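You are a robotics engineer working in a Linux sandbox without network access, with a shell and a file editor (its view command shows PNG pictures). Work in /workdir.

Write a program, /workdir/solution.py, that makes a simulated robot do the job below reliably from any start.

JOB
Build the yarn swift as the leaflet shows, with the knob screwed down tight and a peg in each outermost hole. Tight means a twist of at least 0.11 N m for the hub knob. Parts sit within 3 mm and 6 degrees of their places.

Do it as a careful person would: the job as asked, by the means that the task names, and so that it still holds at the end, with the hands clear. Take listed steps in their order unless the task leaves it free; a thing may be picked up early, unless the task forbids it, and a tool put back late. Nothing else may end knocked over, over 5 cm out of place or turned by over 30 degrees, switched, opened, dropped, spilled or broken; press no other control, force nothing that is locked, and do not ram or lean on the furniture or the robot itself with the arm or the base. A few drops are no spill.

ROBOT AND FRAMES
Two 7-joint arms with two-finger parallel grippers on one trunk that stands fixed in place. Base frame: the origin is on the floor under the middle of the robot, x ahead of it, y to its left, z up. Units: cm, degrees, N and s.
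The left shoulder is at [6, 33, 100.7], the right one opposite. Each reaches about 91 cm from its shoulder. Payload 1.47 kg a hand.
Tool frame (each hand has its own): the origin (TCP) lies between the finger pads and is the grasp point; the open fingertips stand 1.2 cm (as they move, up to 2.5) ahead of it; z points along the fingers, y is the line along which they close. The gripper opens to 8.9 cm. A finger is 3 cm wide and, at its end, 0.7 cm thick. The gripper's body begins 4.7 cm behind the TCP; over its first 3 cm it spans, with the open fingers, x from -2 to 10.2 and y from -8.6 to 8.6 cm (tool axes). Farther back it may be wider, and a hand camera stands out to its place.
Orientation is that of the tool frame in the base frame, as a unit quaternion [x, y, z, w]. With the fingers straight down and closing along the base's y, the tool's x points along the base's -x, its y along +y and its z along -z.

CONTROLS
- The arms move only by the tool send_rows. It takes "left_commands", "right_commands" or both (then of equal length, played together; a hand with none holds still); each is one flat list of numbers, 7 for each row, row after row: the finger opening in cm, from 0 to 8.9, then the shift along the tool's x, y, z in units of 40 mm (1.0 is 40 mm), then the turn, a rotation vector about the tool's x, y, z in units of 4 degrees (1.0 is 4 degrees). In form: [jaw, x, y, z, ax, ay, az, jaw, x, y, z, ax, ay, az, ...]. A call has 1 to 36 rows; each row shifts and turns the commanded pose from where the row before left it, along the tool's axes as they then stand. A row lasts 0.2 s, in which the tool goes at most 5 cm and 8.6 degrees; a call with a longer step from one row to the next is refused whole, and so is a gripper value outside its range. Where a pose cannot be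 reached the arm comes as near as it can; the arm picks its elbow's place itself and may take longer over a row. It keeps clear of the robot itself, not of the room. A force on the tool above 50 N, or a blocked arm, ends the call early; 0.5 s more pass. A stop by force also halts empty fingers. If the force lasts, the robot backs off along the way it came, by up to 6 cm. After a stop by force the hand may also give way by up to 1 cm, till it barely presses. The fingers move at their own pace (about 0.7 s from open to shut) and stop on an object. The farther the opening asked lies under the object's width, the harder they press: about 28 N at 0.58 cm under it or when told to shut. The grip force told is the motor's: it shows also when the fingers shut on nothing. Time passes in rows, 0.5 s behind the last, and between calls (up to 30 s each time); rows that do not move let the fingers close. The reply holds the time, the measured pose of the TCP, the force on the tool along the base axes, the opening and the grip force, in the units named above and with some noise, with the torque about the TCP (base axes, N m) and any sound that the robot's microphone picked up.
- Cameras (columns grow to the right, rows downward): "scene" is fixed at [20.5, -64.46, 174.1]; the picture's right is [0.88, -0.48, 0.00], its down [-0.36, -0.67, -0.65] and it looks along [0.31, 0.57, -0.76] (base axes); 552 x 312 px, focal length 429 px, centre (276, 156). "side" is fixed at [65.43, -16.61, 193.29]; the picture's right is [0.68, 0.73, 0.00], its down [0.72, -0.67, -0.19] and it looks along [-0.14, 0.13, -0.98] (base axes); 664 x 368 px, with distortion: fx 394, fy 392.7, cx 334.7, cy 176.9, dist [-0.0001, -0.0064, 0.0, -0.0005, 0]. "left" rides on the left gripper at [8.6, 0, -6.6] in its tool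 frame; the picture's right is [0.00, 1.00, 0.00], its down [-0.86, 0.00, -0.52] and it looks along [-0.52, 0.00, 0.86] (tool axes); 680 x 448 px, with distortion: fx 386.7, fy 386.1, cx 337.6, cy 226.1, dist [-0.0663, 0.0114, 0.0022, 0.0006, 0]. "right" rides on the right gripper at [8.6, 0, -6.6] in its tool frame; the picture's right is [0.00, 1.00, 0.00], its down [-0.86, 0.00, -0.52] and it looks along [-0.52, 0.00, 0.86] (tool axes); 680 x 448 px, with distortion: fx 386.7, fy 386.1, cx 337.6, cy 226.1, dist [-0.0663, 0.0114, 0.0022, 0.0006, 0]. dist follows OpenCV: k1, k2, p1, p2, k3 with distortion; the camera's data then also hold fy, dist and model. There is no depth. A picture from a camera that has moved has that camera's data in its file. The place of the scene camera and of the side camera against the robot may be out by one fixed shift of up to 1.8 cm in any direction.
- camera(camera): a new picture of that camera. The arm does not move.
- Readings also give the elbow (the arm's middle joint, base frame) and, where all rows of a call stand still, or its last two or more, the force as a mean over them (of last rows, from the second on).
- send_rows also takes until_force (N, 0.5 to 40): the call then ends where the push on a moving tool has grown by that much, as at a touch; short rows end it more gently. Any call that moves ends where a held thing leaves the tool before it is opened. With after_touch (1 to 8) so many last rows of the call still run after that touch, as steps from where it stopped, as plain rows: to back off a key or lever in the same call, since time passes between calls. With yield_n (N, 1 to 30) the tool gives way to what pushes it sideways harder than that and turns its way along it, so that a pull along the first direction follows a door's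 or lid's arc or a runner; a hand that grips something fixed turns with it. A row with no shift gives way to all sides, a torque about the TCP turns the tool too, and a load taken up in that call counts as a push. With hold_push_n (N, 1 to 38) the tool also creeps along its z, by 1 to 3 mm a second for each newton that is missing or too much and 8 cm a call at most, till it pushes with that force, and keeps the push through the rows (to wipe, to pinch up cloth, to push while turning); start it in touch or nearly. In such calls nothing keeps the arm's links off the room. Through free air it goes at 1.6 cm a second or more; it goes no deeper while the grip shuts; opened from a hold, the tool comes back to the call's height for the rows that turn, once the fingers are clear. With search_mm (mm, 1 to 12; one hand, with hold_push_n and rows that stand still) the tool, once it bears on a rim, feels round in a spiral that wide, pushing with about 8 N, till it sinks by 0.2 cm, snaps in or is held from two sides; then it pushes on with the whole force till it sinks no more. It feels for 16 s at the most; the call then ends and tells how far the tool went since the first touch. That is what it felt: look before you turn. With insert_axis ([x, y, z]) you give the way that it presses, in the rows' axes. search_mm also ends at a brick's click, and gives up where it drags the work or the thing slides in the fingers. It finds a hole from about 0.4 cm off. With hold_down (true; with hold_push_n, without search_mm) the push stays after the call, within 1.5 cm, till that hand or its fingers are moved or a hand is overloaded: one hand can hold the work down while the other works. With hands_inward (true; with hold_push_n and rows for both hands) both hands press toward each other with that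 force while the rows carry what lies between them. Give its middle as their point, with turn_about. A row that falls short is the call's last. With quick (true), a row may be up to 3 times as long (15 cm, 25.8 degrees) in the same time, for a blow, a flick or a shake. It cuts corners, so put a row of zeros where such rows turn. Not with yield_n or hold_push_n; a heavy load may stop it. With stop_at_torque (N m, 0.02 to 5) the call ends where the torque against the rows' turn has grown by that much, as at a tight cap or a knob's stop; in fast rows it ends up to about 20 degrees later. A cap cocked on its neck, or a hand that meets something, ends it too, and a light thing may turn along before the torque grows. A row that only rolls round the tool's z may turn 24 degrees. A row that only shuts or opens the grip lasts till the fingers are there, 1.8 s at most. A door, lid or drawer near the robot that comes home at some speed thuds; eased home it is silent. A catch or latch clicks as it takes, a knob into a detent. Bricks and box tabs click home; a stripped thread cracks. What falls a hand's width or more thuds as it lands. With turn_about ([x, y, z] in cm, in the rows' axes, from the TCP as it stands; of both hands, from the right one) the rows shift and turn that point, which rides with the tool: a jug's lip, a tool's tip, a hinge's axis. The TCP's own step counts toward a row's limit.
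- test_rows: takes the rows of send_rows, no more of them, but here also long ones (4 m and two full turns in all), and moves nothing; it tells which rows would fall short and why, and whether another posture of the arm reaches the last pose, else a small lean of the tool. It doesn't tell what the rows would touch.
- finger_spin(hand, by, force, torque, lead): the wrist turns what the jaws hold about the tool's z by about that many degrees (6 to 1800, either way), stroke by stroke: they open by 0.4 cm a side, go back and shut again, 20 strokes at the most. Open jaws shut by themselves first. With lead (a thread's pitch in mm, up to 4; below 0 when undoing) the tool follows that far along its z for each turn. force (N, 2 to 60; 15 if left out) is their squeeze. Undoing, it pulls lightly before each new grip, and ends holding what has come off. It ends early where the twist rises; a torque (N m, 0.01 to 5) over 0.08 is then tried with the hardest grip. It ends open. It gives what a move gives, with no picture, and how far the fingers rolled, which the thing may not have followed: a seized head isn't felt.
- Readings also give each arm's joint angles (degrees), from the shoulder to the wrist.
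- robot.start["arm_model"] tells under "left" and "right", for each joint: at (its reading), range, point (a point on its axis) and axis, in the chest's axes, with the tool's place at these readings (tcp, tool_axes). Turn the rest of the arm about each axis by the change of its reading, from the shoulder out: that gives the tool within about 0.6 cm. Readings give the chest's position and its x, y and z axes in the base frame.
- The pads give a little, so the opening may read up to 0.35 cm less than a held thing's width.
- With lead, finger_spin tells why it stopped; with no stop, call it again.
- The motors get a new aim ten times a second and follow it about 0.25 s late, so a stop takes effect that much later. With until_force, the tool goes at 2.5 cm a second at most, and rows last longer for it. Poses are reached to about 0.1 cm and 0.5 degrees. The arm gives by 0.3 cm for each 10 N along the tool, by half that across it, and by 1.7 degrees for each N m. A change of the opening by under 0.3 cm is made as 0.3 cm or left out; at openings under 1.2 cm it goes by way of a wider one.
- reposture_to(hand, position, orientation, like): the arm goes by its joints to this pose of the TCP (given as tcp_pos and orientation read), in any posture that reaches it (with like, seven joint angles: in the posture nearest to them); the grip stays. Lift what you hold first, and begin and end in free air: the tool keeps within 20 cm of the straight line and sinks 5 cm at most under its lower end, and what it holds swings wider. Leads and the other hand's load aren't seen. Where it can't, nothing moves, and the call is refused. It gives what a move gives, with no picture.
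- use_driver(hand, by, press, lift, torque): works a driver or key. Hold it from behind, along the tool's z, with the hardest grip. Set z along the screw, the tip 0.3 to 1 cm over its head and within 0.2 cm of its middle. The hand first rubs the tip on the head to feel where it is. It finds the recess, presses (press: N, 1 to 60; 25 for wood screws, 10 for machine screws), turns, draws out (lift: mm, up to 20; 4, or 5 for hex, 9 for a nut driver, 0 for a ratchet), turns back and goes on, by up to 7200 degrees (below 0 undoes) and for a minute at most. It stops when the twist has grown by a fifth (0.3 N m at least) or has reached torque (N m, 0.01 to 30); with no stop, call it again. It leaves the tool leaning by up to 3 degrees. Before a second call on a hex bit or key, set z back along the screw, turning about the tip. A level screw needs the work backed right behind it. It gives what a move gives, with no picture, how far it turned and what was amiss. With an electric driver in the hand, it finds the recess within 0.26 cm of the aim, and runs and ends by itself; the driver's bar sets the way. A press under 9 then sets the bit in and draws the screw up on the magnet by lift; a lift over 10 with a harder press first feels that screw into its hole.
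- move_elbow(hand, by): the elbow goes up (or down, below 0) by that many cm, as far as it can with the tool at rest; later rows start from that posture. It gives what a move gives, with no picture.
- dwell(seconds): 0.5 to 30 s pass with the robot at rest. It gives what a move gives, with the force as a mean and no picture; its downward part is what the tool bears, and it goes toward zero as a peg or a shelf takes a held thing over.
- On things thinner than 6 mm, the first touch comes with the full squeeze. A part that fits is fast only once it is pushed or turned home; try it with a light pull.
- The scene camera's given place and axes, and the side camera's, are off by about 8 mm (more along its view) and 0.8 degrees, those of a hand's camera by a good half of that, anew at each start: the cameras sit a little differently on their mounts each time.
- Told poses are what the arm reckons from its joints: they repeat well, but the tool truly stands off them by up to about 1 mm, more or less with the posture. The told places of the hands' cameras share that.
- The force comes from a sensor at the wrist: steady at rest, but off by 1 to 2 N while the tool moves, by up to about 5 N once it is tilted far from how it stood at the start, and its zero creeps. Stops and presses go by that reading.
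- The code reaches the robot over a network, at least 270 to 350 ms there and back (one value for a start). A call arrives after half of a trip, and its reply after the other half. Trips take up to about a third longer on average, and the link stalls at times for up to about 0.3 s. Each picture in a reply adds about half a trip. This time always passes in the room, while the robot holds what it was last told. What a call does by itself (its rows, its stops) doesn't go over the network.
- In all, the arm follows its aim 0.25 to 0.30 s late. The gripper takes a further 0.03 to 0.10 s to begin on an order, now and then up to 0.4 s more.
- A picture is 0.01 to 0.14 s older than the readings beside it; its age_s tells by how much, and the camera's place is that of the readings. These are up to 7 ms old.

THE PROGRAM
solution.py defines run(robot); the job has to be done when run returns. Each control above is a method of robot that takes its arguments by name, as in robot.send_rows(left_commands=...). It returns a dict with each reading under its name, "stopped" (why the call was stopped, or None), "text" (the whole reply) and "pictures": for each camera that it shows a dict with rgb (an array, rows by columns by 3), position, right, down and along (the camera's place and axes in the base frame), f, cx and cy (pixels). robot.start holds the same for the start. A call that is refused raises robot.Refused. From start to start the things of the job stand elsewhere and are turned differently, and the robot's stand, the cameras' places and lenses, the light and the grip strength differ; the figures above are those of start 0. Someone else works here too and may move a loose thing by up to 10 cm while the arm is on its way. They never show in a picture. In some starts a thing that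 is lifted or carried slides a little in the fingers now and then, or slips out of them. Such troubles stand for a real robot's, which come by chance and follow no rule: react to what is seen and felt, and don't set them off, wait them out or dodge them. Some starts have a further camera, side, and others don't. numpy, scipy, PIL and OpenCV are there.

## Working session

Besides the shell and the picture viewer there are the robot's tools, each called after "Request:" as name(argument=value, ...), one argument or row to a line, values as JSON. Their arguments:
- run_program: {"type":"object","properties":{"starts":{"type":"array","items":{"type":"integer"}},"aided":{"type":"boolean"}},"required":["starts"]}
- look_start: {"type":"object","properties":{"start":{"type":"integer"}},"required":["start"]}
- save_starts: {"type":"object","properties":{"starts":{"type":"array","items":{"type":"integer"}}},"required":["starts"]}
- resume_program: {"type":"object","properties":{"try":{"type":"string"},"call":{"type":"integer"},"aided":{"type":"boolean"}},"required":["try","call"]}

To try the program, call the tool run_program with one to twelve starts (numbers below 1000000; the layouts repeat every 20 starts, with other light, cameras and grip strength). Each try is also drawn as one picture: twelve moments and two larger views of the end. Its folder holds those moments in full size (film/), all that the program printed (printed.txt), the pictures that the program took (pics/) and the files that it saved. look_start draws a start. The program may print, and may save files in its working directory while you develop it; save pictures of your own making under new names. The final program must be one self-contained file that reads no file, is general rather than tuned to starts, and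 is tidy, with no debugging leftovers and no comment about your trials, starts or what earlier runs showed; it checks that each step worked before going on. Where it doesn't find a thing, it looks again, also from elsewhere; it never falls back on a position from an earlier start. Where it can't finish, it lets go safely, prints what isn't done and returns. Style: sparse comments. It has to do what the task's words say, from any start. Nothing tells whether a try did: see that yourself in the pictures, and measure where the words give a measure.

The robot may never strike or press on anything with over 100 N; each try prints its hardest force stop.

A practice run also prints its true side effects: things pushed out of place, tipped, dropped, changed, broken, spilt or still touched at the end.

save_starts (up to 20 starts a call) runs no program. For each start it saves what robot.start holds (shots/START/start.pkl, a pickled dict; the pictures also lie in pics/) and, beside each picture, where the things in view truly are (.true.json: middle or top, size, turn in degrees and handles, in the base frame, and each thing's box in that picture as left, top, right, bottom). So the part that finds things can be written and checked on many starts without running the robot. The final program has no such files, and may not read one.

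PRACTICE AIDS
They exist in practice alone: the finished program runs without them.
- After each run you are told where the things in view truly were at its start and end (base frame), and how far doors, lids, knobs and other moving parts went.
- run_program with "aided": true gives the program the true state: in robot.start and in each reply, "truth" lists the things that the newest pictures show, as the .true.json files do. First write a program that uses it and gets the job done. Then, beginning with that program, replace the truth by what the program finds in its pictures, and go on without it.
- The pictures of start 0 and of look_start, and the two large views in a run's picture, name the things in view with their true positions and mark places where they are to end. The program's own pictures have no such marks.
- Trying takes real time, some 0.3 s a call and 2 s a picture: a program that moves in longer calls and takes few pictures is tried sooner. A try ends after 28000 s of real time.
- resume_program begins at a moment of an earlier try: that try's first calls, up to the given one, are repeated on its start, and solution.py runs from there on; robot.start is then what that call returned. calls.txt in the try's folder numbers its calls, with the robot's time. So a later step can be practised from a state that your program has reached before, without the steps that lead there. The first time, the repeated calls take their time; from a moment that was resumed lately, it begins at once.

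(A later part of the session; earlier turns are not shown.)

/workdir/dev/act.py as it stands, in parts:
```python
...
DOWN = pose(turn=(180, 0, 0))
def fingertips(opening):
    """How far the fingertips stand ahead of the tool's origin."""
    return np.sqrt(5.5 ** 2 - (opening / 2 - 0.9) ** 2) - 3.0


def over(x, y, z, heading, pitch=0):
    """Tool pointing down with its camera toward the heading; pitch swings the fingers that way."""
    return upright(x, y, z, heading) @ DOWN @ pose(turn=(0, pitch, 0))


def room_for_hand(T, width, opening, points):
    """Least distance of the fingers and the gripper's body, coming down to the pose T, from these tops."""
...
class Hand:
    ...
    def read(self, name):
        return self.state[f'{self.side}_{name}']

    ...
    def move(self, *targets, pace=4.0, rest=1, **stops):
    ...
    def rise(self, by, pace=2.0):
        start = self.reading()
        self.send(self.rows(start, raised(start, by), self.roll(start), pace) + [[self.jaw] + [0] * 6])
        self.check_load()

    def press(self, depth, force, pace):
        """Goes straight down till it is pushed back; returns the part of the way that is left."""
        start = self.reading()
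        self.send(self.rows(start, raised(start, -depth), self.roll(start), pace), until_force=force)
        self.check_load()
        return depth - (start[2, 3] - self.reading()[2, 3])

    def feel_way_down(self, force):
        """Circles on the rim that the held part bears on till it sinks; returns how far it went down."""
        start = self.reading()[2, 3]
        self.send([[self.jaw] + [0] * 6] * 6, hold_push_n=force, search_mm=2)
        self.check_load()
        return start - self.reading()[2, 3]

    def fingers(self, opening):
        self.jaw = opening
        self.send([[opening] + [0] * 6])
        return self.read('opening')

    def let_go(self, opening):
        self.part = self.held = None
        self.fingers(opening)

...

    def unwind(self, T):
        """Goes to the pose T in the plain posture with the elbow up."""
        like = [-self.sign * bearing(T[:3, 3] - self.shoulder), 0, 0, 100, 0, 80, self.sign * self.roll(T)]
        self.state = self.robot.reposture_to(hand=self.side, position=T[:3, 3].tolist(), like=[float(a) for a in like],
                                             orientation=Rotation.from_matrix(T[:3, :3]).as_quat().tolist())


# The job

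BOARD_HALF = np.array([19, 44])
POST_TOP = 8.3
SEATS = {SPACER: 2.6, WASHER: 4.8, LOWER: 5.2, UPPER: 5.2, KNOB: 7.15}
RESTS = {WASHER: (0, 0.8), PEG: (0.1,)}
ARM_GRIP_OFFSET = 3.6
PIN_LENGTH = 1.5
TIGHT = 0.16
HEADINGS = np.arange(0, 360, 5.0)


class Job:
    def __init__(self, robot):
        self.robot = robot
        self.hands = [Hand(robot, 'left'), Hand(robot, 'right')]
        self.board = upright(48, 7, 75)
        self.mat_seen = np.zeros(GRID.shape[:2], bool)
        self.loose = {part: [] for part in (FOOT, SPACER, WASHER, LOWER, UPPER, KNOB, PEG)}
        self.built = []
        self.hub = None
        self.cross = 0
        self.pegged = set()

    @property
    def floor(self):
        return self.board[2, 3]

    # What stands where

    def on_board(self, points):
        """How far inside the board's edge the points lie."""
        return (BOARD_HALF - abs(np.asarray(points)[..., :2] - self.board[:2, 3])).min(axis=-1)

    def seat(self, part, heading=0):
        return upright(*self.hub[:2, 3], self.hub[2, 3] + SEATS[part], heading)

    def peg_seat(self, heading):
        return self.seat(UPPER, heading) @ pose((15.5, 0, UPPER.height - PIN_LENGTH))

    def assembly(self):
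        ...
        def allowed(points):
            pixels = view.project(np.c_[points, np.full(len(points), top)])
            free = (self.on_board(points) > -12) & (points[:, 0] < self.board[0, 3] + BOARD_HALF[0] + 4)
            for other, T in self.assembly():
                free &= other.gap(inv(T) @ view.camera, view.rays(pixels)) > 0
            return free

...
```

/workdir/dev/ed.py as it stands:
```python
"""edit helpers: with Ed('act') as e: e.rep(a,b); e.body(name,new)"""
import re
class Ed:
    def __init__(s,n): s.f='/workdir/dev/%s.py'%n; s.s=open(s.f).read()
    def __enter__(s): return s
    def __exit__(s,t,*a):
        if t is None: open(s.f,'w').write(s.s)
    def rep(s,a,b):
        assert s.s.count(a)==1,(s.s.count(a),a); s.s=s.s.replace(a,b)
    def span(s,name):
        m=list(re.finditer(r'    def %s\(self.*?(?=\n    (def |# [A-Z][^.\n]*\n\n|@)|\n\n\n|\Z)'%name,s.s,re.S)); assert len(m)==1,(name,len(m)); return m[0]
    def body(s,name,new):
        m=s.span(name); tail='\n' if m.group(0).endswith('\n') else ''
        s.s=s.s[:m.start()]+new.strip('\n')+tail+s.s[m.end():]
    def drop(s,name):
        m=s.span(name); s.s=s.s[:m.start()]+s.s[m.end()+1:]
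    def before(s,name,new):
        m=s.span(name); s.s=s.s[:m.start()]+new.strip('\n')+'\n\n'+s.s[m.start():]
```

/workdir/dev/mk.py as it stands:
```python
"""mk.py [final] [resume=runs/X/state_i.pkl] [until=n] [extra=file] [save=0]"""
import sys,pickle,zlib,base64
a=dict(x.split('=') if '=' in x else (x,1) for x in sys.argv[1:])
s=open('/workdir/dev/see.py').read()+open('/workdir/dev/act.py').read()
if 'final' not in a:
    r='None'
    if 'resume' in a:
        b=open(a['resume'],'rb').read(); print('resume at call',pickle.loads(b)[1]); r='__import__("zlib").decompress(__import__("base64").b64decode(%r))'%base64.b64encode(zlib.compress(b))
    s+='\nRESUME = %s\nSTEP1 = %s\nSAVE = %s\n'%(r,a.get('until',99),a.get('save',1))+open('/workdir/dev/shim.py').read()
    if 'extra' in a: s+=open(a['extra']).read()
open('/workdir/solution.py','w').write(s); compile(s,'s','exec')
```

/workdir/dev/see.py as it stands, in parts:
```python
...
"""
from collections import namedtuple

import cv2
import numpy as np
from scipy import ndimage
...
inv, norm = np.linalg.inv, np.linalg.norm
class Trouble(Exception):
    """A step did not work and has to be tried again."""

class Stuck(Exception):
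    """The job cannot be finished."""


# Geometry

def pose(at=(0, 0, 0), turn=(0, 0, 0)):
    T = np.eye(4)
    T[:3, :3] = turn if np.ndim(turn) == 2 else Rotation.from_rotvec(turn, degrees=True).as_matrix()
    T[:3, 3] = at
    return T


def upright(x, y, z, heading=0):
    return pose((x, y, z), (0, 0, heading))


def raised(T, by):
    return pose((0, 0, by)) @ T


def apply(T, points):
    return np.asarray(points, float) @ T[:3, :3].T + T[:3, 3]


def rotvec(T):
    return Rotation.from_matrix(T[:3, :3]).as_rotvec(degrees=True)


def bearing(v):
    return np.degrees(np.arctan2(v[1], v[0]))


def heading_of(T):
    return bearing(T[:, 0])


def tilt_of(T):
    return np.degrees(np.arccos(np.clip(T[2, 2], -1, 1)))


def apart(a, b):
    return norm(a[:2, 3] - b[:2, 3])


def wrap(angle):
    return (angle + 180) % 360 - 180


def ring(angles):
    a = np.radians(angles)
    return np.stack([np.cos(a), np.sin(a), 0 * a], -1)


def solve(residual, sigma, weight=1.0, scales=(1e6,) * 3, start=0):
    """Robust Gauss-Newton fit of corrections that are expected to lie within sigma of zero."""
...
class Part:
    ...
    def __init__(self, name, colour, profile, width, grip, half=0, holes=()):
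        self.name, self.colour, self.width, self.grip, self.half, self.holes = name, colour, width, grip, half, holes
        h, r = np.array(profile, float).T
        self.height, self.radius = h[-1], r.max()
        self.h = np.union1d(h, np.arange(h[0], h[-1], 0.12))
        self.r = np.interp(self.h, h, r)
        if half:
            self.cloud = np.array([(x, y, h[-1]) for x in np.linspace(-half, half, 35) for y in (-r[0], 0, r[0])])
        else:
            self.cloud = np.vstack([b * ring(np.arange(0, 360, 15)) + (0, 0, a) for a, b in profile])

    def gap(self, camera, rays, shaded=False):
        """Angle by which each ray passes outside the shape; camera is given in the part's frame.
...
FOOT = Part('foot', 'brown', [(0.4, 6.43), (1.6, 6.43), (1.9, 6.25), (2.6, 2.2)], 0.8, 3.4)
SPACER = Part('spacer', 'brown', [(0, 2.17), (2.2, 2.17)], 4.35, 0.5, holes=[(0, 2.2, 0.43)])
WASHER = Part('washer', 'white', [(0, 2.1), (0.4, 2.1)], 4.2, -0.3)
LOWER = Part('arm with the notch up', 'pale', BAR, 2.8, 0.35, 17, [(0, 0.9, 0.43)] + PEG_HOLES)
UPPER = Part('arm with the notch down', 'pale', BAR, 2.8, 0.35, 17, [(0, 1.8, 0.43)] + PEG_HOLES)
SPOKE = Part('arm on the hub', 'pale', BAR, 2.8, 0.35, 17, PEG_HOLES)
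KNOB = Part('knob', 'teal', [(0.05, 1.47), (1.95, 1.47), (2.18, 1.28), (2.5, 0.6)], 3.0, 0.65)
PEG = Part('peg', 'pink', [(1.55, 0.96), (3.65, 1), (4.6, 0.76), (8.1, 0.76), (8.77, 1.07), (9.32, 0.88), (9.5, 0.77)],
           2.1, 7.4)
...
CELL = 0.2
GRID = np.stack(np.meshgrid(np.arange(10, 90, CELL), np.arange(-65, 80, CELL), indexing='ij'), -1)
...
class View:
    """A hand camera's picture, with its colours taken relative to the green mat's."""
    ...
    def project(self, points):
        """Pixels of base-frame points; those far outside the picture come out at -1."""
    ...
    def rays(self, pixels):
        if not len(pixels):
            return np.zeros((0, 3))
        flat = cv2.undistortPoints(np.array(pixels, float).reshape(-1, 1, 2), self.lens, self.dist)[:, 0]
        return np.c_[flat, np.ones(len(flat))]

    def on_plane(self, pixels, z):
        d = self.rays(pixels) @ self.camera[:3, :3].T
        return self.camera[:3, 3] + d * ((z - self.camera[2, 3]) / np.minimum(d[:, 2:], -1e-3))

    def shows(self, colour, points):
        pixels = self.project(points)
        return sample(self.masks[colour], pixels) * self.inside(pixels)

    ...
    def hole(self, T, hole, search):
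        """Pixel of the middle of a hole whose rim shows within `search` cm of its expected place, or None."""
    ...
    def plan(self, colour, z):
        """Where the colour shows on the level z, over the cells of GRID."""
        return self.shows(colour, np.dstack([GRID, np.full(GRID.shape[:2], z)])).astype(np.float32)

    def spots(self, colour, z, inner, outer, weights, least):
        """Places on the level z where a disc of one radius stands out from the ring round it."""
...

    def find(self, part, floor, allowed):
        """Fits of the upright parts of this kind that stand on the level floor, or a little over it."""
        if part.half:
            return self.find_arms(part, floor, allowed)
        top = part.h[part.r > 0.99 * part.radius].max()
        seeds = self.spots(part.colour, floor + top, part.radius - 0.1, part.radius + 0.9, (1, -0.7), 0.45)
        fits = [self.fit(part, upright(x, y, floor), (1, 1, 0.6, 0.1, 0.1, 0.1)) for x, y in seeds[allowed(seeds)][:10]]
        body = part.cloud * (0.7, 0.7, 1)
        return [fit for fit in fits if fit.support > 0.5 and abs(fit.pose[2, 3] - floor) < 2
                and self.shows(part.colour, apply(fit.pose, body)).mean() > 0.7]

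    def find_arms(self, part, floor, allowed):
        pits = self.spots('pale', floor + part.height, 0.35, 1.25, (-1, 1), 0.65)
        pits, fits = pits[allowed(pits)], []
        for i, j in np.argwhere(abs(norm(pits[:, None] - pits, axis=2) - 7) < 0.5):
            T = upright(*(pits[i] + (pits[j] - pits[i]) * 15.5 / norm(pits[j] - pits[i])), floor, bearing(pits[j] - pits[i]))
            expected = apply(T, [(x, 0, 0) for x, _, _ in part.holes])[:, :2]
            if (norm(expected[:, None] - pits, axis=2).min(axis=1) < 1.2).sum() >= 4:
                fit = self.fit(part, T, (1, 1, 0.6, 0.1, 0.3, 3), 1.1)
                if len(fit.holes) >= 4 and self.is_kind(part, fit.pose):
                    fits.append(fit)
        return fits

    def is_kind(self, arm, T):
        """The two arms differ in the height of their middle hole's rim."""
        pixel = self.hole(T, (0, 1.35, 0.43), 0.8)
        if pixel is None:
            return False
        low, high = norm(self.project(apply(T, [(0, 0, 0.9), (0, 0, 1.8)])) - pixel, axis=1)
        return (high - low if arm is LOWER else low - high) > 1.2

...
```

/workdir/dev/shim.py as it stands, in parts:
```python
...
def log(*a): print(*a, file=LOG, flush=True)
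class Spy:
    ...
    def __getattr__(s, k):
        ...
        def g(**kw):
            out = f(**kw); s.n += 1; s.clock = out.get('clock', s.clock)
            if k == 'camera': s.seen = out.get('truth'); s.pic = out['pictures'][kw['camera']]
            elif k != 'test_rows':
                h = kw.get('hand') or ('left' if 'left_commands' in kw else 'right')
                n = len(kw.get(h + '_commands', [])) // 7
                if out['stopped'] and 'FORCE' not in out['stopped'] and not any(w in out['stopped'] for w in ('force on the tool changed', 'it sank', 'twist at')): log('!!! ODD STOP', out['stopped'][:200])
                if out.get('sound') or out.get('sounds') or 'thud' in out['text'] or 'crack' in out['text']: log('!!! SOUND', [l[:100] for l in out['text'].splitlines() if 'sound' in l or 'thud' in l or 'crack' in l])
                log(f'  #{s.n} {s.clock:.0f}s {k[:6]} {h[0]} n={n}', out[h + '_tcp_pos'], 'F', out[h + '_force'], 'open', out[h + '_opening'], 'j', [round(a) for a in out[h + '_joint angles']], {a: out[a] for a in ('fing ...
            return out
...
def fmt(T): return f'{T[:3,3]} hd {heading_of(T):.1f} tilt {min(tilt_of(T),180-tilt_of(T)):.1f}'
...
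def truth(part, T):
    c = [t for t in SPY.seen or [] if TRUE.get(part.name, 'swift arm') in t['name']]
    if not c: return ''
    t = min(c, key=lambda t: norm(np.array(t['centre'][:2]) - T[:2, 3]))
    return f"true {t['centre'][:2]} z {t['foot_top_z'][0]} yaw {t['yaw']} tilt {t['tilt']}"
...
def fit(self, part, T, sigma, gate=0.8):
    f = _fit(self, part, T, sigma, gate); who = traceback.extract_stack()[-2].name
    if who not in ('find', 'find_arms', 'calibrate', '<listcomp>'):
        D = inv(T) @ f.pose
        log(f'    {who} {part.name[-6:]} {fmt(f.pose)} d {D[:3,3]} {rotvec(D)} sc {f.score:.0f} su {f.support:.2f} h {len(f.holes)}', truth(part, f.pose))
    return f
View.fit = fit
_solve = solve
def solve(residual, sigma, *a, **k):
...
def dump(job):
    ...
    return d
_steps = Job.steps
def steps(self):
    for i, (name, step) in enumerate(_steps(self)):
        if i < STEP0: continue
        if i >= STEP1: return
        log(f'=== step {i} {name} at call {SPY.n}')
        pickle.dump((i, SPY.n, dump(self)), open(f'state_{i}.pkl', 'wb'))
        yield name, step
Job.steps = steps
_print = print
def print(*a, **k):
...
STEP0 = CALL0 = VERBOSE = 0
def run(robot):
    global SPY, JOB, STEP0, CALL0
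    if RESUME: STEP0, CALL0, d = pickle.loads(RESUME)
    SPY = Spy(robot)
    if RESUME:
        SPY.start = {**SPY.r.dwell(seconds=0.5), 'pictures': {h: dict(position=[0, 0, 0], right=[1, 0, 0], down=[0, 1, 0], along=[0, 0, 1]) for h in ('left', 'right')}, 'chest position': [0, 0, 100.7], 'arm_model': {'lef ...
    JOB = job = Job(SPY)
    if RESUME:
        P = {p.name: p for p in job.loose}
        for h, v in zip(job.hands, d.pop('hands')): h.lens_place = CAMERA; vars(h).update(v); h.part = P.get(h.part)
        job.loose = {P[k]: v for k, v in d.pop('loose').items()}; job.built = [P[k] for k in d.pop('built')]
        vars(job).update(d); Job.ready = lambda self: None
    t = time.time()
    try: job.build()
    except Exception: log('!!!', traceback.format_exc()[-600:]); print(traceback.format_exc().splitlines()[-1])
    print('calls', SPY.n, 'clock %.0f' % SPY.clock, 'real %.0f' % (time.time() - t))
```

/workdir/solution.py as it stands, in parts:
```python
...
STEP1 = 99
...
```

```bash
cd /workdir && cp dev/see.py old/see_019pre.py && cp dev/act.py old/act_019pre.py && python3 - <<'EOF'
import sys; sys.path.insert(0,'dev')
from ed import Ed
with Ed('see') as e:
    e.rep('''class Stuck(Exception):
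    """The job cannot be finished."""


''','')
    e.rep('''def apart(a, b):''','''def stands(T):
    return tilt_of(T) < 35


def apart(a, b):''')
    e.rep('''        self.r = np.interp(self.h, h, r)
''','''        self.r = np.interp(self.h, h, r)
        self.middle = np.array([0, 0, self.h.mean()])
''')
    e.before('outline','''
    def ignore(self, part, T):
        """Takes a known thing out of its colour's mask."""
        mask = self.masks[part.colour]
        pixels = np.argwhere(mask)
        mask[tuple(pixels[part.gap(inv(T) @ self.camera, self.rays(pixels[:, ::-1])) < 0.02].T)] = False
''')
    e.before('plan','''
    def fit_loose(self, part, T, gate):
        if part.half:
            return self.fit(part, T, (1, 1, 1.5, 0.1, 3, 3), gate)
        return self.fit(part, T, (1, 1, 0.6, 0.1, 0.1, 0.1) if stands(T) else (0.6, 1.5, 1.5, 15, 4, 0.1), gate)

    def fit_any_way(self, part, xy, floor):
        """The best fit of a turned part that stands or lies with its middle near xy."""
        standing = self.fit_loose(part, upright(*xy, floor), 1.2)
        on_side = pose(turn=(0, -90, 0)) @ pose(-part.middle)
        lying = [self.fit_loose(part, upright(*xy, floor + part.radius, a) @ on_side, 1.2) for a in range(0, 360, 30)]
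        best = max(lying, key=lambda fit: fit.score)
        return best if best.score > 1.15 * standing.score else standing

    def fills(self, part, T):
        return self.shows(part.colour, apply(T, part.cloud * (0.7, 0.7, 1))).mean() > 0.7
''')
    e.body('find','''
    def find(self, part, floor, allowed):
        """Fits of the upright parts of this kind that stand on the level floor, or a little over it."""
        if part.half:
            return self.find_arms(part, floor, allowed)
        top = part.h[part.r > 0.99 * part.radius].max()
        seeds = self.spots(part.colour, floor + top, part.radius - 0.1, part.radius + 0.9, (1, -0.7), 0.45)
        fits = [self.fit_loose(part, upright(x, y, floor), 0.8) for x, y in seeds[allowed(seeds)][:10]]
        return [fit for fit in fits if fit.support > 0.5 and abs(fit.pose[2, 3] - floor) < 2 and self.fills(part, fit.pose)]

    def find_fallen(self, part, floor, allowed):
        size = max(part.radius, np.ptp(part.h) / 2)
        seeds = self.spots(part.colour, floor + part.radius, size, size + 1, (1, -0.3), 0.12)
        fits = [self.fit_any_way(part, xy, floor) for xy in seeds[allowed(seeds)][:3]]
        return [fit for fit in fits if fit.support > 0.45 and self.fills(part, fit.pose)]
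''')
    e.rep("fit = self.fit(part, T, (1, 1, 0.6, 0.1, 0.3, 3), 1.1)","fit = self.fit_loose(part, T, 1.1)")
    e.body('spokes','''
    def spoke(self, hub, z, near, span):
        """Heading of an arm that lies on the hub with its top at the level z."""
        headings = near + np.arange(-span, span, 0.5)
        along = ring(headings[:, None] + np.array([0, 180]))[:, :, None]
        across = np.cross((0, 0, 1), along)
        line = np.r_[hub[:2, 3], z] + along * np.arange(5, 16.6, 0.5)[:, None]
        match = sum(w * self.shows('pale', line + across * y) for y, w in ((-1.9, -0.6), (-0.9, 1), (0.9, 1), (1.9, -0.6)))
        return headings[ndimage.gaussian_filter1d(match.sum(axis=(1, 2)), 3).argmax()]
''')
s=open('dev/act.py').read()
head=s[:s.index('# The job')]
head=head.replace('''    def unwind(self, T):
        """Goes to the pose T in the plain posture with the elbow up."""
''','''    def unwind(self, T):
        """Goes to the pose T by the joints, in the posture nearest to the plain one with the elbow up."""
        self.parked = False
''')
job='''# The job

BOARD_HALF = np.array([19, 44])
POST_TOP = 8.3
SEATS = {SPACER: 2.6, WASHER: 4.8, LOWER: 5.2, UPPER: 5.2, KNOB: 7.15}
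RESTS = {WASHER: (0, 0.8), PEG: (0.1,)}
ARM_GRIP_OFFSET = 3.6
PEG_RADIUS = 15.5
PIN_LENGTH = 1.5
TWISTS = (0.16, 0.16, 0.16, 0.16, 0.14, 0.125)
HEADINGS = np.arange(0, 360, 5.0)
HIGH = 32
TRIES = 7
Grip = namedtuple('Grip', 'merit tool pose')


class Job:
    def __init__(self, robot):
        self.robot = robot
        self.hands = [Hand(robot, 'left'), Hand(robot, 'right')]
        self.board = upright(48, 7, 75)
        self.mat_seen = np.zeros(GRID.shape[:2], bool)
        self.loose = {part: [] for part in (FOOT, SPACER, WASHER, LOWER, UPPER, KNOB, PEG)}
        self.built = set()
        self.hub = self.rack = None
        self.cross = 0
        self.pegged = set()
        self.tight = False
        self.troubles = 0

    @property
    def floor(self):
        return self.board[2, 3]

    def other(self, hand):
        return self.hands[1 - self.hands.index(hand)]

    # What stands where

    def on_board(self, points):
        """How far inside the board's edge the points lie."""
        return (BOARD_HALF - abs(np.asarray(points)[..., :2] - self.board[:2, 3])).min(axis=-1)

    def within_bounds(self, points):
        return (self.on_board(points) > -12) & (points[:, 0] < self.board[0, 3] + BOARD_HALF[0] + 4)

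    def seat(self, part, heading=0):
        return upright(*self.hub[:2, 3], self.hub[2, 3] + SEATS[part], heading)

    def peg_seat(self, heading):
        return self.seat(UPPER, heading) @ pose((PEG_RADIUS, 0, UPPER.height - PIN_LENGTH))

    def free_spokes(self):
        return [k for k in range(0, 4, 1 if UPPER in self.built else 2) if k not in self.pegged]

    def assembly(self, turn=0):
        cross = self.cross + turn
        things = [(part, self.seat(part, cross + 90 * (part is UPPER))) for part in self.built]
        things += [(PEG, self.peg_seat(cross + 90 * k)) for k in self.pegged]
        return things + ([(FOOT, self.hub)] if self.hub is not None else [])

    def obstacles(self, but=None, turn=0):
        things = [(part, T) for part, poses in self.loose.items() for T in poses if T is not but] + self.assembly(turn)
        points = [apply(T, part.cloud) for part, T in things]
        points += [apply(T, [(0, 0, POST_TOP)]) for part, T in things if part is FOOT]
        leaflet = [(BOARD_HALF[0] + 1.5 + 0.45 * h, y, h - 1) for h in (2, 6, 9, 14, 20, 26) for y in range(-44, 45, 2)]
        return np.vstack(points + [apply(self.board, leaflet)])

    def clutter(self, view, part, T):
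        """Low wooden things, such as racks, that the picture shows on the board round a part."""
        pixels = np.argwhere(ndimage.binary_erosion(view.masks['wood'], iterations=2))[::5, ::-1]
        pixels = pixels[part.gap(inv(T) @ view.camera, view.rays(pixels)) * view.f > 4]
        points = view.on_plane(pixels, self.floor + 0.8)
        return points[(self.on_board(points) > 1) & (norm(points - T[:3, 3], axis=1) < 9)] + (0, 0, 0.8)

    def note_board(self, views):
        for view in views:
            self.mat_seen |= view.plan('mat', self.floor) > 0.5
        cover = ndimage.uniform_filter(self.mat_seen.astype(float), (2 * BOARD_HALF / CELL).astype(int), mode='constant')
        self.board[:2, 3] = GRID[cover > 0.995 * cover.max()].mean(axis=0)

    def find(self, part, count, views):
        """Poses of up to so many loose parts of a kind; those that stand come first."""
        poses = []
        for finder in (View.find, View.find_fallen) if part in (SPACER, KNOB, PEG) else (View.find,):
            fits = [fit for view in views for fit in finder(view, part, self.floor, self.within_bounds)]
            for fit in sorted(fits, key=lambda fit: -fit.support):
                if len(poses) < count and all(apart(fit.pose, T) > 2.5 for T in poses):
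                    poses.append(fit.pose)
            if len(poses) == count:
                break
            for view, T in product(views, poses):
                view.ignore(part, T)
        return sorted(poses, key=lambda T: (not stands(T), apart(T, self.board)))

    def survey(self):
        """Looks the board over from above, and from other places while parts are missing."""
        self.loose.update({part: [] for part in self.built})
        wanted = {part: 4 - len(self.pegged) if part is PEG else 1 for part in self.loose
                  if part not in self.built and (part is not FOOT or self.hub is None)}
        for dx, dy in np.roll([(0, 0), (5, 9), (-6, -9), (6, -5)], -self.troubles, axis=0):
            views = []
            for hand, offsets in zip(self.hands, ((28, 4), (-8, -28))):
                for y in offsets:
                    self.go(hand, self.in_reach(hand, over(*apply(self.board, (dx - 1, dy + y, 36)), 0, 26)))
                    views.append(hand.look())
            self.note_board(views)
            for view, (part, T) in product(views, self.assembly()):
                view.ignore(part, T)
            self.loose.update({part: self.find(part, count, views) for part, count in wanted.items()})
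            wanted = {part: count for part, count in wanted.items() if len(self.loose[part]) < count}
            if not wanted:
                return

    def where(self, part):
        if not self.loose[part]:
            raise Trouble(f'the {part.name} has not been found')
        return self.loose[part][0]

    # Getting about

    def in_reach(self, hand, T):
        toward = np.r_[hand.shoulder[:2] - T[:2, 3], 0]
        while hand.spare(T) < 1 and norm(hand.shoulder[:2] - T[:2, 3]) > 30:
            T = pose(toward / norm(toward)) @ T
        return T

    def rest_pose(self, hand):
        return over(38, 66 * hand.sign, self.floor + HIGH, 20 * hand.sign)

    def park(self, hand):
        if not hand.parked:
            self.travel(hand, self.rest_pose(hand))
            hand.parked = True

    def travel(self, hand, target):
        """Up, across and down, with the fingers and what they hold clear of all that lies on the way."""
        if hand.pose()[:3, 2] @ target[:3, 2] < 0.6:
            hand.rise(max(0.5, self.floor + HIGH - hand.pose()[2, 3]), pace=3)
            hand.unwind(raised(target, max(0, self.floor + HIGH - target[2, 3])))
        start, points = hand.pose(), self.obstacles()
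        line = np.linspace(start[:2, 3], target[:2, 3], 30)
        off = norm(points[:, None, :2] - line, axis=2).min(axis=1)
        hanging = [(14, -4.7), (hand.jaw / 2 + 5, 2.5)]
        if hand.part:
            body = apply(hand.held, np.vstack([hand.part.cloud, (0, 0, 0)]))
            hanging.append((norm(body[:, :2], axis=1).max() + 2.5, body[:, 2].max()))
        level = max(points[off < radius, 2].max(initial=self.floor + 1.6) + down + 1.3 for radius, down in hanging)
        up, above = (raised(T, max(0, level - T[2, 3])) for T in (start, target))
        way = [T for T, end in ((up, start), (above, target)) if T[2, 3] > end[2, 3]]
        hand.move(*way, target, pace=3.0 if hand.part else 4.5)

    def go(self, hand, target):
        if not self.other(hand).part:
            self.park(self.other(hand))
        self.travel(hand, target)

    def withdraw(self):
        """Sets down what is held and brings both hands up and aside."""
        for hand in sorted(self.hands, key=lambda hand: bool(hand.part)):
            if hand.parked:
                continue
            if hand.part:
                hand.rise(5)
                self.put_back(hand)
            else:
                hand.fingers(min(hand.read('opening') + 1.2, 8.9))
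            hand.rise(max(0.5, self.floor + HIGH + 3 - hand.pose()[2, 3]), pace=4)
            hand.unwind(self.rest_pose(hand))
            hand.parked = True

    def hand_at_work(self):
        return next((hand for hand in self.hands if not hand.parked), self.hands[self.troubles % 2])

    def facing(self, hand, T, headings=HEADINGS):
        """Of these headings the one nearest to the hand's present one that leaves the wrist room to turn."""
        now = hand.roll(hand.pose())
        rolls = np.array([hand.roll(over(*T[:3, 3], a)) for a in headings])
        return headings[np.argmin(abs(rolls - now) + 3 * np.maximum(abs(rolls) - 90, 0))]

    # Picking up

    @staticmethod
    def opening_for(part):
        return max(part.width + 1.8, 3.5)

    def grips(self, part, T):
        """The ways of taking a part from above, as poses of the tool and of the part."""
        reach = fingertips(part.width)
        if not stands(T):
            x, y, z = apply(T, (0, 0, min(part.height / 2, 2.6)))
            return [(over(x, y, max(z - 0.8, self.floor + 0.15) + reach, bearing(T[:, 2]) + 180 * (part is PEG)), T)]
        grip = pose((-ARM_GRIP_OFFSET * bool(part.half), 0, max(part.grip, self.floor + 0.12 - T[2, 3]) + reach)) @ DOWN
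        poses = [T @ upright(0, 0, 0, a) for a in ((0, 180) if part.half else HEADINGS)]
        return [(turned @ grip, turned) for turned in poses]

    def best_grip(self, hand, part, clutter=(), turn=0):
        """The grip on the next part of a kind that leaves the hand most room and strains the arm least."""
        T = self.where(part)
        points = np.vstack([self.obstacles(T, turn), *clutter])
        points = points[norm(points[:, :2] - T[:2, 3], axis=1) < 22]
        now = hand.roll(hand.pose())

        def merit(tool):
            room = room_for_hand(tool, part.width, self.opening_for(part), points) if len(points) else 9
            roll, spare = hand.roll(tool), min(hand.spare(tool), hand.spare(raised(tool, 9)))
            strain = 0.008 * max(abs(roll) - 110, 0) + 0.2 * max(abs(roll) - 155, 0) + 0.001 * abs(roll - now)
            return min(room, 1.5) - strain + min(spare, 0) + 0.03 * (min(spare, 14) - 7)

        return max((Grip(merit(tool), tool, turned) for tool, turned in self.grips(part, T)), key=lambda grip: grip.merit)

    def make_room(self, part):
        """Chooses the hand for the next part, and turns the cross if it is in the way or a peg's hole is out of reach."""
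        def option(hand, turn):
            merit = self.best_grip(hand, part, turn=turn).merit
            if part is PEG:
                placer = hand if stands(self.where(PEG)) else self.other(hand)
                merit = min(merit, max(self.hole_margin(placer, self.cross + turn + 90 * k) for k in self.free_spokes()))
            return merit - (0.8 + 0.002 * abs(turn)) * bool(turn), turn, hand

        options = [option(hand, 0) for hand in self.hands]
        if LOWER in self.built and max(merit for merit, _, _ in options) < 0.5:
            options += [option(hand, turn) for hand, turn in product(self.hands, range(-180, 181, 15))]
        _, turn, hand = max(options, key=lambda option: option[0])
        if turn:
            self.swing(turn)
            self.overview()
        return hand

    def refit(self, view, part, gate):
        """Updates the pose of the next loose part of a kind from a near view."""
        fit = view.fit_loose(part, self.where(part), gate)
        if part in (SPACER, KNOB) and fit.support < 0.7:
            fit = view.fit_any_way(part, apply(fit.pose, part.middle)[:2], self.floor)
        if not (len(fit.holes) >= 3 and view.is_kind(part, fit.pose) if part.half else fit.support > 0.4):
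            raise Trouble(f'the {part.name} is not where it was')
        T = fit.pose
        rest = min(self.floor + np.array(RESTS.get(part, [0])), key=lambda z: abs(T[2, 3] + 0.1 - z))
        if self.hub is not None and stands(T) and abs(T[2, 3] - rest) < 0.7:
            T = view.fit(part, upright(*T[:2, 3], rest, heading_of(T)), (1, 1, 0.02, 0.1, 0.1, 3), 0.6).pose
        self.loose[part][0] = T
        return T

    def hover(self, hand, part):
        """Brings the open hand over a loose part and returns the grip to take."""
        hand.jaw = self.opening_for(part)
        grip = self.best_grip(hand, part)
        for look in range(5):
            far = part.half or part is FOOT or (look == 0 and part is not PEG)
            self.go(hand, raised(grip.tool, 9 if far else 5))
            view = hand.look()
            T = self.refit(view, part, 0.8 if look else 1.8)
            grip = self.best_grip(hand, part, () if part in (FOOT, PEG) else self.clutter(view, part, T))
            if look and apart(grip.tool, view.tool) < 0.3 and abs(wrap(heading_of(grip.tool) - heading_of(view.tool))) < 12:
                break
        return grip

    def grasp(self, hand, part):
        _, tool, T = self.hover(hand, part)
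        if part is FOOT:
            T = self.touch_foot(hand, heading_of(tool))
            hand.rise(part.grip - part.height + fingertips(part.width) - fingertips(hand.jaw))
        else:
            hand.move(raised(tool, 3.5))
            if hand.press(hand.pose()[2, 3] - tool[2, 3], 5, 0.3) > 0.3:
                raise Trouble(f'the fingers met something on the way to the {part.name}')
        if not part.width - 0.55 < hand.fingers(0) < part.width + 0.3:
            hand.let_go(self.opening_for(part))
            raise Trouble(f'the fingers did not close on the {part.name}')
        del self.loose[part][0]
        x, _, z = apply(inv(hand.pose()), T[:3, 3])
        hand.part, hand.held, hand.source = part, pose((x, 0, z), tool[:3, :3].T @ T[:3, :3]), T

    def pick(self, part):
        """Lifts a part, sets it upright if it has fallen, and returns the hand that holds it."""
        for _ in range(4):
            hand = self.make_room(part)
            self.grasp(hand, part)
            if stands(hand.source):
                if part is PEG:
                    self.rack = hand.source
            elif part is PEG:
                hand = self.hand_over(hand)
            hand.rise(3, pace=1.0)
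            if part is FOOT or stands(hand.source) and self.in_hand(hand, hand.look()):
                return hand
            self.tumble(hand)
        raise Trouble(f'the {part.name} could not be stood up')

    def in_hand(self, hand, view):
        """Measures how the held part sits between the fingers; tells whether it is the right way up."""
        part = hand.part
        expected = view.tool @ hand.held
        if part is SPACER and apart(expected, hand.source) > 2:
            # Its outline is lost against the foot, but its hole tells whether it has moved.
            pixel = view.hole(expected, part.holes[0], 0.4)
            if pixel is None or norm(pixel - view.project(apply(expected, (0, 0, part.height)))) > 2:
                raise Trouble('the spacer slid in the fingers')
            return True
        swing = 3 if part is PEG else 0.2
        firm = view.fit(part, expected, (0.3, 0.3, 0.04, swing, 0.3, 0.3), 0.5)
        free = view.fit(part, expected, (1, 0.3, 1, swing, 0.5 if part is KNOB else 8, 0.3), 1.0)
        fit = free if free.score > 1.15 * firm.score + 10 or len(free.holes) > len(firm.holes) else firm
        if fit.score < 60 or part.holes and not fit.holes:
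            raise Trouble(f'the {part.name} is not seen in the fingers')
        hand.held = inv(view.tool) @ fit.pose
        return True

    def put_back(self, hand):
        """Sets the held part down where it was taken from."""
        part, place = hand.part, hand.source
        self.travel(hand, raised(place, 2.5) @ inv(hand.held))
        if hand.press(2.7, 3, 0.15) > 1 and part is PEG and stands(place):
            hand.feel_way_down(4)
        hand.let_go(self.opening_for(part))
        self.loose[part].insert(0, place)
        hand.rise(6)

    def hand_over(self, giver):
        """Turns a peg that was picked up lying upright in the air, and has the other hand take it by its head."""
        taker, shown = self.other(giver), upright(38, 0, self.floor + HIGH - 3, 100 * giver.sign)
        self.travel(giver, shown @ inv(giver.held))
        self.loose[PEG].insert(0, giver.pose() @ giver.held)
        self.grasp(taker, PEG)
        giver.let_go(4.5)
        giver.move(giver.pose() @ pose((0, 0, -12)))
        self.park(giver)
        if self.rack is not None:
            taker.source = upright(*self.rack[:3, 3], self.facing(taker, self.rack))
        return taker

    def tumble(self, hand):
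        """Lets a short part down on a clear spot with the hand leaning, so that it falls toward its underside."""
        part, points = hand.part, self.obstacles()
        cells = GRID[::15, ::15].reshape(-1, 2)
        cells = cells[self.on_board(cells) > 6]

        def merit(xy):
            out = xy - hand.shoulder[:2]
            behind = xy - out / norm(out) * np.arange(0, 25, 3)[:, None]
            return min(norm(behind[:, None] - points[:, :2], axis=2).min(), 14) - 0.3 * max(abs(norm(out) - 55) - 6, 0)

        xy = max(cells, key=merit)
        self.travel(hand, over(*xy, self.floor + 6, bearing(xy - hand.shoulder[:2]), 60))
        hand.press(5, 2.5, 0.15)
        middle = apply(hand.pose() @ hand.held, part.middle)
        hand.let_go(self.opening_for(part))
        self.loose[part].insert(0, upright(*middle[:2], self.floor))
        hand.rise(6)

    # The foot

    def site_margin(self, xy):
        """By how much a place for the foot leaves room for both hands and for the arms to swing."""
        margins = [self.on_board(xy) - 9]
        for hand in self.hands:
            d = norm(xy - hand.shoulder[:2], axis=1)
            margins += [(59 - d) / 2, d - 32]
        for part, room in ((PEG, 18.5), (SPACER, 9), (KNOB, 9.5), (WASHER, 10), (LOWER, 9), (UPPER, 12)):
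            for T in self.loose[part]:
                margins.append(norm(xy[:, None] - apply(T, part.cloud)[:, :2], axis=2).min(axis=1) - room)
        return np.min(margins, axis=0)

    def best_site(self):
        here = self.where(FOOT)[:2, 3]
        cells = GRID[::5, ::5].reshape(-1, 2)
        sites = np.vstack([here, cells[self.on_board(cells) > 7]])
        worth = np.minimum(self.site_margin(sites), 2.5) - 0.02 * norm(sites - here, axis=1)
        worth[0] += 2
        return sites[worth.argmax()]

    def feel_top(self, hand, level):
        """Lowers the fingers astride the post, slowly from this level on; returns the height at which they rest."""
        hand.jaw = self.opening_for(FOOT)
        fast = hand.pose()[2, 3] - fingertips(hand.jaw) - level
        if hand.press(fast, 2.5, 0.4) > 0.3 or not 0.1 < hand.press(5, 2.5, 0.12) < 4.8:
            raise Trouble('the top of the foot was not felt')
        return hand.pose()[2, 3] - fingertips(hand.read('opening'))

    def touch_foot(self, hand, heading):
        """The foot's pose, at the height felt by the fingers."""
        hand.jaw = self.opening_for(FOOT)
        hand.move(over(*self.where(FOOT)[:3, 3] + (0, 0, POST_TOP + 0.3 + fingertips(hand.jaw)), heading), pace=2.5)
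        foot = self.refit(hand.look(), FOOT, 0.8)
        return upright(*foot[:2, 3], self.feel_top(hand, foot[2, 3] + FOOT.height + 2.5) - FOOT.height, heading)

    def stand_foot(self):
        """Leaves the foot where it is if there is room to build, or else carries it by its post to such a place."""
        site = self.best_site()
        if norm(site - self.where(FOOT)[:2, 3]) > 1.5:
            hand = self.pick(FOOT)
            hand.source = upright(*site, hand.source[2, 3], self.facing(hand, upright(*site, 0)))
            self.put_back(hand)
        for hand in self.hands[::-1]:
            self.calibrate(hand)
        self.hub = self.loose[FOOT].pop()

    def calibrate(self, hand):
        """Finds how the camera really sits on the hand, from views of the foot from all sides and a touch on its top."""
        foot, views = self.where(FOOT), []
        ahead = bearing(foot[:3, 3] - hand.shoulder)
        hand.jaw = 8.9
        for roll, height, side, pitch in ((120, 14, 0, 0), (60, 22, 0, 0), (0, 15, 6, 18), (0, 15, -6, -18),
                                          (-60, 22, 0, 0), (-120, 14, 0, 0)):
            T = over(*foot[:3, 3], ahead + roll, pitch) @ pose((0, side, -height))
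            self.go(hand, self.in_reach(hand, T))
            views.append(hand.look())
            foot = self.refit(views[-1], FOOT, 1.8)
        floor = self.touch_foot(hand, ahead + roll)[2, 3]
        hand.rise(8)

        def scatter(x):
            places = [apply(view.told @ pose(x[:3], x[3:6]), p) for view, p in zip(views, seen)]
            return np.ravel(places - np.r_[x[6:], floor])

        for _ in range(2):
            seen = [(inv(view.camera) @ view.fit(FOOT, foot, (2, 2, 2, 0.05, 0.05, 0.05), 1.5).pose)[:3, 3] for view in views]
            x, miss = solve(scatter, [0.3, 0.3, 0.8] + [0.5] * 3 + [999] * 2, 0.04 ** -2)
            foot = upright(*x[6:], floor)
            for view in views:
                view.camera = view.told @ pose(x[:3], x[3:6])
        if miss.std() > 0.12:
            raise Trouble('the foot moved while it was measured')
        hand.mount, self.loose[FOOT], self.board[2, 3] = pose(x[:3], x[3:6]), [foot], floor

    # Looking at the work

    def see_hub(self, view, elsewhere=()):
        places = [self.hub[:2, 3], *elsewhere]
        fits = [view.fit(FOOT, upright(*xy, self.floor), (1, 1, 0.07, 0.05, 0.05, 0.05)) for xy in places]
        fit = max(fits, key=lambda fit: fit.support)
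        if fit.support < 0.15:
            raise Trouble('the foot is not where it was')
        self.hub = upright(*fit.pose[:3, 3])

    def see_cross(self, view, span):
        self.cross = view.spoke(self.hub, self.seat(LOWER)[2, 3] + LOWER.height, self.cross, span)

    def see_arm(self, view, quarter):
        """The pose of the arm that points so many quarter turns from the cross's heading."""
        fit = view.fit(SPOKE, self.seat(UPPER, self.cross + 90 * quarter), (0.15, 0.15, 0.1, 1.5, 2, 3))
        if len(fit.holes) < 2:
            raise Trouble('the arms on the hub are not seen well')
        self.cross = heading_of(fit.pose) - 90 * quarter
        return fit.pose

    def overview(self):
        """Looks straight down on the hub; notes where it stands, how the cross is turned and which holes have pegs."""
        hand = self.hand_at_work()
        hand.jaw = 8.9
        for _ in range(3):
            hub, ahead = self.hub, bearing(self.hub[:3, 3] - hand.shoulder)
            heading = ahead + wrap(4 * (self.cross - ahead)) / 4
            self.go(hand, self.in_reach(hand, upright(*hub[:3, 3], heading) @ over(-4, 0, 30, 0, 31)))
            view = hand.look()
            self.see_hub(view, view.spots('brown', self.floor + 1.6, 6.3, 7.3, (1, -0.7), 0.25)[:3])
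            if LOWER in self.built:
                self.see_cross(view, 90)
            if apart(hub, self.hub) < 2 and (LOWER not in self.built or abs(wrap(4 * (self.cross - heading))) < 60):
                break
        collar = 0.7 * ring(np.arange(0, 360, 30)) + (0, 0, 2.6)
        self.pegged = {k for k in range(4) if self.tight
                       and view.shows('pink', apply(self.peg_seat(self.cross + 90 * k), collar)).mean() > 0.5}
        return view

    def sits(self, view, part, seat, tolerance):
        fit = view.fit(part, seat, (0.1, 0.1, 0.5, 1.5, 1.5, 3))
        seen = len(fit.holes) >= 3 if part.half else fit.support > 0.35
        return seen and norm(fit.pose[:3, 3] - seat[:3, 3]) < tolerance

    def over_hub(self):
        """Brings an open hand over the post and returns it with what it sees there."""
        hand = self.hand_at_work()
        hand.jaw = max(hand.jaw, 4.2)
        self.go(hand, over(*self.hub[:2, 3], self.floor + 16.5, self.facing(hand, self.hub)))
        view = hand.look()
        self.see_hub(view)
        return hand, view

    def is_on(self, part):
        """Checks afresh whether a part is at its seat."""
        self.built.discard(part)
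        if part.half:
            view = self.overview()
            if part is LOWER:
                self.see_cross(view, 90)
            quarters = (0,) if part is LOWER else (0, 1)
            on = all(self.sits(view, SPOKE, self.seat(part, self.cross + 90 * k), 0.45) for k in quarters)
        elif part is SPACER:
            # It does not show against the foot, so the fingers feel for it.
            hand, top = self.over_hub()[0], self.seat(WASHER)[2, 3]
            on = abs(self.feel_top(hand, top + 0.6) - top) < 0.4
            hand.rise(7)
        else:
            on = self.sits(self.over_hub()[1], part, self.seat(part), 1.3 if part is KNOB and not self.tight else 0.45)
        if on:
            self.built.add(part)
        return on

    # Putting on

    def align(self, hand, aim, gap, tolerance):
        """Brings the held part to `gap` over the pose that aim(view) gives, looking and correcting in turn."""
        for look in range(10):
            view = hand.look()
            self.in_hand(hand, view)
            target = raised(aim(view), gap)
            miss = inv(target) @ view.tool @ hand.held
            if norm(miss[:2, 3]) < tolerance * (1 + look / 5) and abs(miss[2, 3]) < 0.3 and norm(rotvec(miss)) < 1.2 + look / 8:
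                return gap + miss[2, 3]
            tool = target @ inv(hand.held)
            hand.move(raised(tool, 0.4), tool, pace=1.0, rest=0)
        raise Trouble(f'the {hand.part.name} could not be lined up')

    def cross_headings(self):
        """Headings for the first arm that keep both arms off the knob and the first off the second."""
        def room(heading):
            first, second = (apply(self.seat(LOWER, heading + a), LOWER.cloud) for a in (0, 90))
            pairs = [(np.vstack([first, second]), apply(T, KNOB.cloud)) for T in self.loose[KNOB]]
            pairs += [(first, apply(T, UPPER.cloud)) for T in self.loose[UPPER]]
            return min([6] + [norm(a[:, None, :2] - b[:, :2], axis=2).min() for a, b in pairs])

        rooms = np.array([room(a) for a in HEADINGS])
        return HEADINGS[rooms > rooms.max() - 0.5]

    def put_on_post(self, part):
        """Takes a part and lowers it over the post, to its seat or, the knob, to the thread; returns the hand."""
        hand = self.pick(part)
        headings = self.cross_headings() if part is LOWER else self.cross + np.array([90, 270]) if part is UPPER else HEADINGS
        heading = self.facing(hand, self.hub, headings)
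        depth = POST_TOP - SEATS[part]
        way_in, slack = (0.6, 0.3) if part is KNOB else (depth, 0.6)

        def aim(view):
            nonlocal heading
            self.see_hub(view)
            if part is UPPER:
                self.see_cross(view, 20)
                self.see_arm(view, 0)
                heading = self.cross + 90 + 180 * round((heading - self.cross - 90) / 180)
            return raised(self.seat(part, heading), depth)

        self.travel(hand, raised(self.seat(part, heading), depth + 2) @ inv(hand.held))
        for _ in range(3):
            left = hand.press(self.align(hand, aim, 0.6, 0.06) + way_in, 4, 0.15)
            if slack < left and (left < depth - 0.7 or part is KNOB):
                left -= hand.feel_way_down(4)
            if left < slack or part is KNOB:
                if part is LOWER:
                    self.cross = heading
                return hand
            hand.rise(self.floor + POST_TOP + 1 - (hand.pose() @ hand.held)[2, 3], pace=1.0)
        raise Trouble(f'the {part.name} does not go onto the post')

    def fit_part(self, part):
        hand = self.put_on_post(part)
        hand.let_go(part.width + 1.2)
        hand.rise(6)

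    def spin(self, hand, twist):
        """Screws the knob on by some turns; tells whether the twist was reached."""
        hand.part = hand.held = None
        hand.state = self.robot.finger_spin(hand=hand.side, by=900, lead=1.0, torque=twist)
        hand.jaw, stop = KNOB.width + 1.5, hand.state['stopped']
        if stop and 'twist' not in stop:
            raise Trouble(f'screwing the knob down stopped: {stop}')
        return bool(stop)

    def fit_knob(self):
        self.tight = False
        if KNOB not in self.built:
            self.spin(self.put_on_post(KNOB), TWISTS[0])
        for twist in TWISTS:
            hand, _ = self.over_hub()
            hand.jaw = KNOB.width + 1.5
            grip = over(*self.seat(KNOB)[:3, 3] + (0, 0, 0.55 + fingertips(KNOB.width)), heading_of(hand.pose()))
            hand.move(raised(grip, 4))
            if hand.press(4, 4, 0.3) > 0.3:
                raise Trouble('the fingers met something on the way to the knob')
            self.tight = self.spin(hand, twist)
            hand.rise(6)
            if self.tight:
                return

    # The pegs

    def hole_margin(self, hand, heading):
        T = self.peg_seat(heading)
        tool = over(*T[:2, 3], T[2, 3] + 14, 0)
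        room = [apart(T, peg) - 4 for peg in self.loose[PEG] if stands(peg)]
        return min([hand.spare(tool) - 1, self.on_board(T[:2, 3]) - 4] + room)

    def swing(self, turn):
        """Turns the cross, with the open fingers astride an arm that has no peg yet."""
        def way(k, flip):
            angles = self.cross + 90 * k + np.linspace(0, turn, int(abs(turn) / 7) + 2)
            return [self.seat(UPPER, a) @ upright(10.5, 0, 0.8 + fingertips(4.2), flip) @ DOWN for a in angles]

        def ease(option):
            hand, poses = option
            return min(min(hand.spare(T), (165 - abs(hand.roll(T))) / 5) for T in poses) - 2 * hand.parked

        ways = [way(k, flip) for k, flip in product(self.free_spokes(), (0, 180))]
        hand, poses = max(product(self.hands, ways), key=ease)
        hand.jaw = 4.2
        self.go(hand, raised(poses[0], 3))
        if hand.press(3, 3, 0.2) > 0.3:
            raise Trouble('the fingers met the arm they were to turn')
        hand.move(*poses[1:], rest=0)
        self.cross += turn - 2.5 * np.sign(turn)
        hand.rise(4)

    def fit_peg(self):
        if not self.pegged:
            self.overview()
        hand = self.pick(PEG)
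        k = max(self.free_spokes(), key=lambda k: self.hole_margin(hand, self.cross + 90 * k))
        radial = self.cross + 90 * k
        heading = self.facing(hand, self.peg_seat(radial), radial + np.array([90, 270]))

        def aim(view):
            return upright(*apply(self.see_arm(view, k), (PEG_RADIUS, 0, UPPER.height)), heading)

        self.travel(hand, upright(*self.peg_seat(radial)[:3, 3] + (0, 0, PIN_LENGTH + 2), heading) @ inv(hand.held))
        for _ in range(4):
            left = hand.press(self.align(hand, aim, 0.8, 0.04) + PIN_LENGTH - 0.1, 2.5, 0.08)
            view = hand.look()
            self.in_hand(hand, view)
            if aim(view)[2, 3] - (view.tool @ hand.held)[2, 3] > 0.9:
                hand.let_go(PEG.width + 1.2)
                hand.rise(5, pace=1.5)
                self.pegged.add(k)
                return
            hand.rise(PIN_LENGTH + 1 - left, pace=0.5)
        raise Trouble('the peg does not go into its hole')

    def has_pegs(self, count):
        self.overview()
        return len(self.pegged) >= count

    # The whole

    def steps(self):
        """Each step's name, how it is done and how it is checked."""
        return [
            ('stand the foot', self.stand_foot, lambda: self.hub is not None),
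            *[(f'put on the {part.name}', partial(self.fit_part, part), partial(self.is_on, part))
              for part in (SPACER, WASHER, LOWER, UPPER)],
            ('screw down the knob', self.fit_knob, lambda: self.is_on(KNOB) and self.tight),
            *[(f'put in peg {n}', self.fit_peg, partial(self.has_pegs, n)) for n in (1, 2, 3, 4)]]

    def attempt(self, name, step, done):
        """Does a step till its check passes; after any trouble it first takes stock of everything."""
        for again in range(TRIES):
            try:
                if again or self.hub is None:
                    self.withdraw()
                    if self.hub is not None:
                        self.overview()
                    if done():
                        return True
                    self.survey()
                step()
                if done():
                    return True
                raise Trouble('the check failed')
            except (Trouble, self.robot.Refused) as why:
                print(f'Trying to {name}: {why}')
                self.troubles += 1
        return False

    def build(self):
        steps = self.steps()
        while steps and self.attempt(*steps[0]):
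            del steps[0]
        for _ in range(3):
            try:
                self.withdraw()
                break
            except (Trouble, self.robot.Refused) as why:
                print(f'Trying to withdraw: {why}')
        print('Not done: ' + ', '.join(name for name, _, _ in steps) if steps else 'The yarn swift is built.')


def run(robot):
    Job(robot).build()
'''
open('dev/act.py','w').write(head+job)
with Ed('see') as e:
    e.rep('from collections import namedtuple\n','from collections import namedtuple\nfrom functools import partial\nfrom itertools import product\n')
s=open('dev/shim.py').read()
s=s.replace('''_steps = Job.steps
def steps(self):
    for i, (name, step) in enumerate(_steps(self)):
        if i < STEP0: continue
        if i >= STEP1: return
        log(f'=== step {i} {name} at call {SPY.n}')
        pickle.dump((i, SPY.n, dump(self)), open(f'state_{i}.pkl', 'wb'))
        yield name, step
Job.steps = steps
''','''_attempt = Job.attempt
STEP = -1
def attempt(self, name, step, done):
    global STEP
    STEP += 1
    if STEP < STEP0: return True
    if STEP >= STEP1: return False
    log(f'=== step {STEP} {name} at call {SPY.n}')
    pickle.dump((STEP, SPY.n, dump(self)), open(f'state_{STEP}.pkl', 'wb'))
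    return _attempt(self, name, step, done)
Job.attempt = attempt
_overview = Job.overview
def overview(self):
    v = _overview(self); log('    overview hub', fmt(self.hub), 'cross %.1f' % self.cross, self.pegged); return v
Job.overview = overview
_swing = Job.swing
def swing(self, turn):
    log('    SWING', turn); _swing(self, turn)
Job.swing = swing
_feel = Job.feel_top
def feel_top(self, *a):
    z = _feel(self, *a); log('    felt top %.2f' % z); return z
Job.feel_top = feel_top
''')
s=s.replace("job.built = [P[k] for k in d.pop('built')]","job.built = {P[k] for k in d.pop('built')}")
s=s.replace("vars(job).update(d); Job.ready = lambda self: None","vars(job).update(d); job.tight = job.tight or STEP0 > 5")
s=s.replace('''who = traceback.extract_stack()[-2].name
    if who not in ('find', 'find_arms', 'calibrate', '<listcomp>'):''','''st = [x.name for x in traceback.extract_stack()[-6:-1]]; who = st[-2] if st[-1] == 'fit_loose' else st[-1]
    if who not in ('find', 'find_arms', 'calibrate', 'fit_any_way', '<listcomp>'):''')
s=s.replace('''_solve = solve''','''_any = View.fit_any_way
def fit_any_way(self, part, xy, floor):
    f = _any(self, part, xy, floor); log(f'    any_way {part.name} seed {xy} {fmt(f.pose)} axis {f.pose[:3,2]} sc {f.score:.0f} su {f.support:.2f}', truth(part, f.pose)); return f
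View.fit_any_way = fit_any_way
_solve = solve''')
s=s.replace("log('!!! SOUND'","log('!!! SOUND'")
open('dev/shim.py','w').write(s)
EOF
python dev/mk.py && wc -l dev/see.py dev/act.py; python -m pyflakes solution.py 2>&1 | head
```

```text
  356 dev/see.py
  837 dev/act.py
 1193 total
python3.13: No module named pyflakes
```

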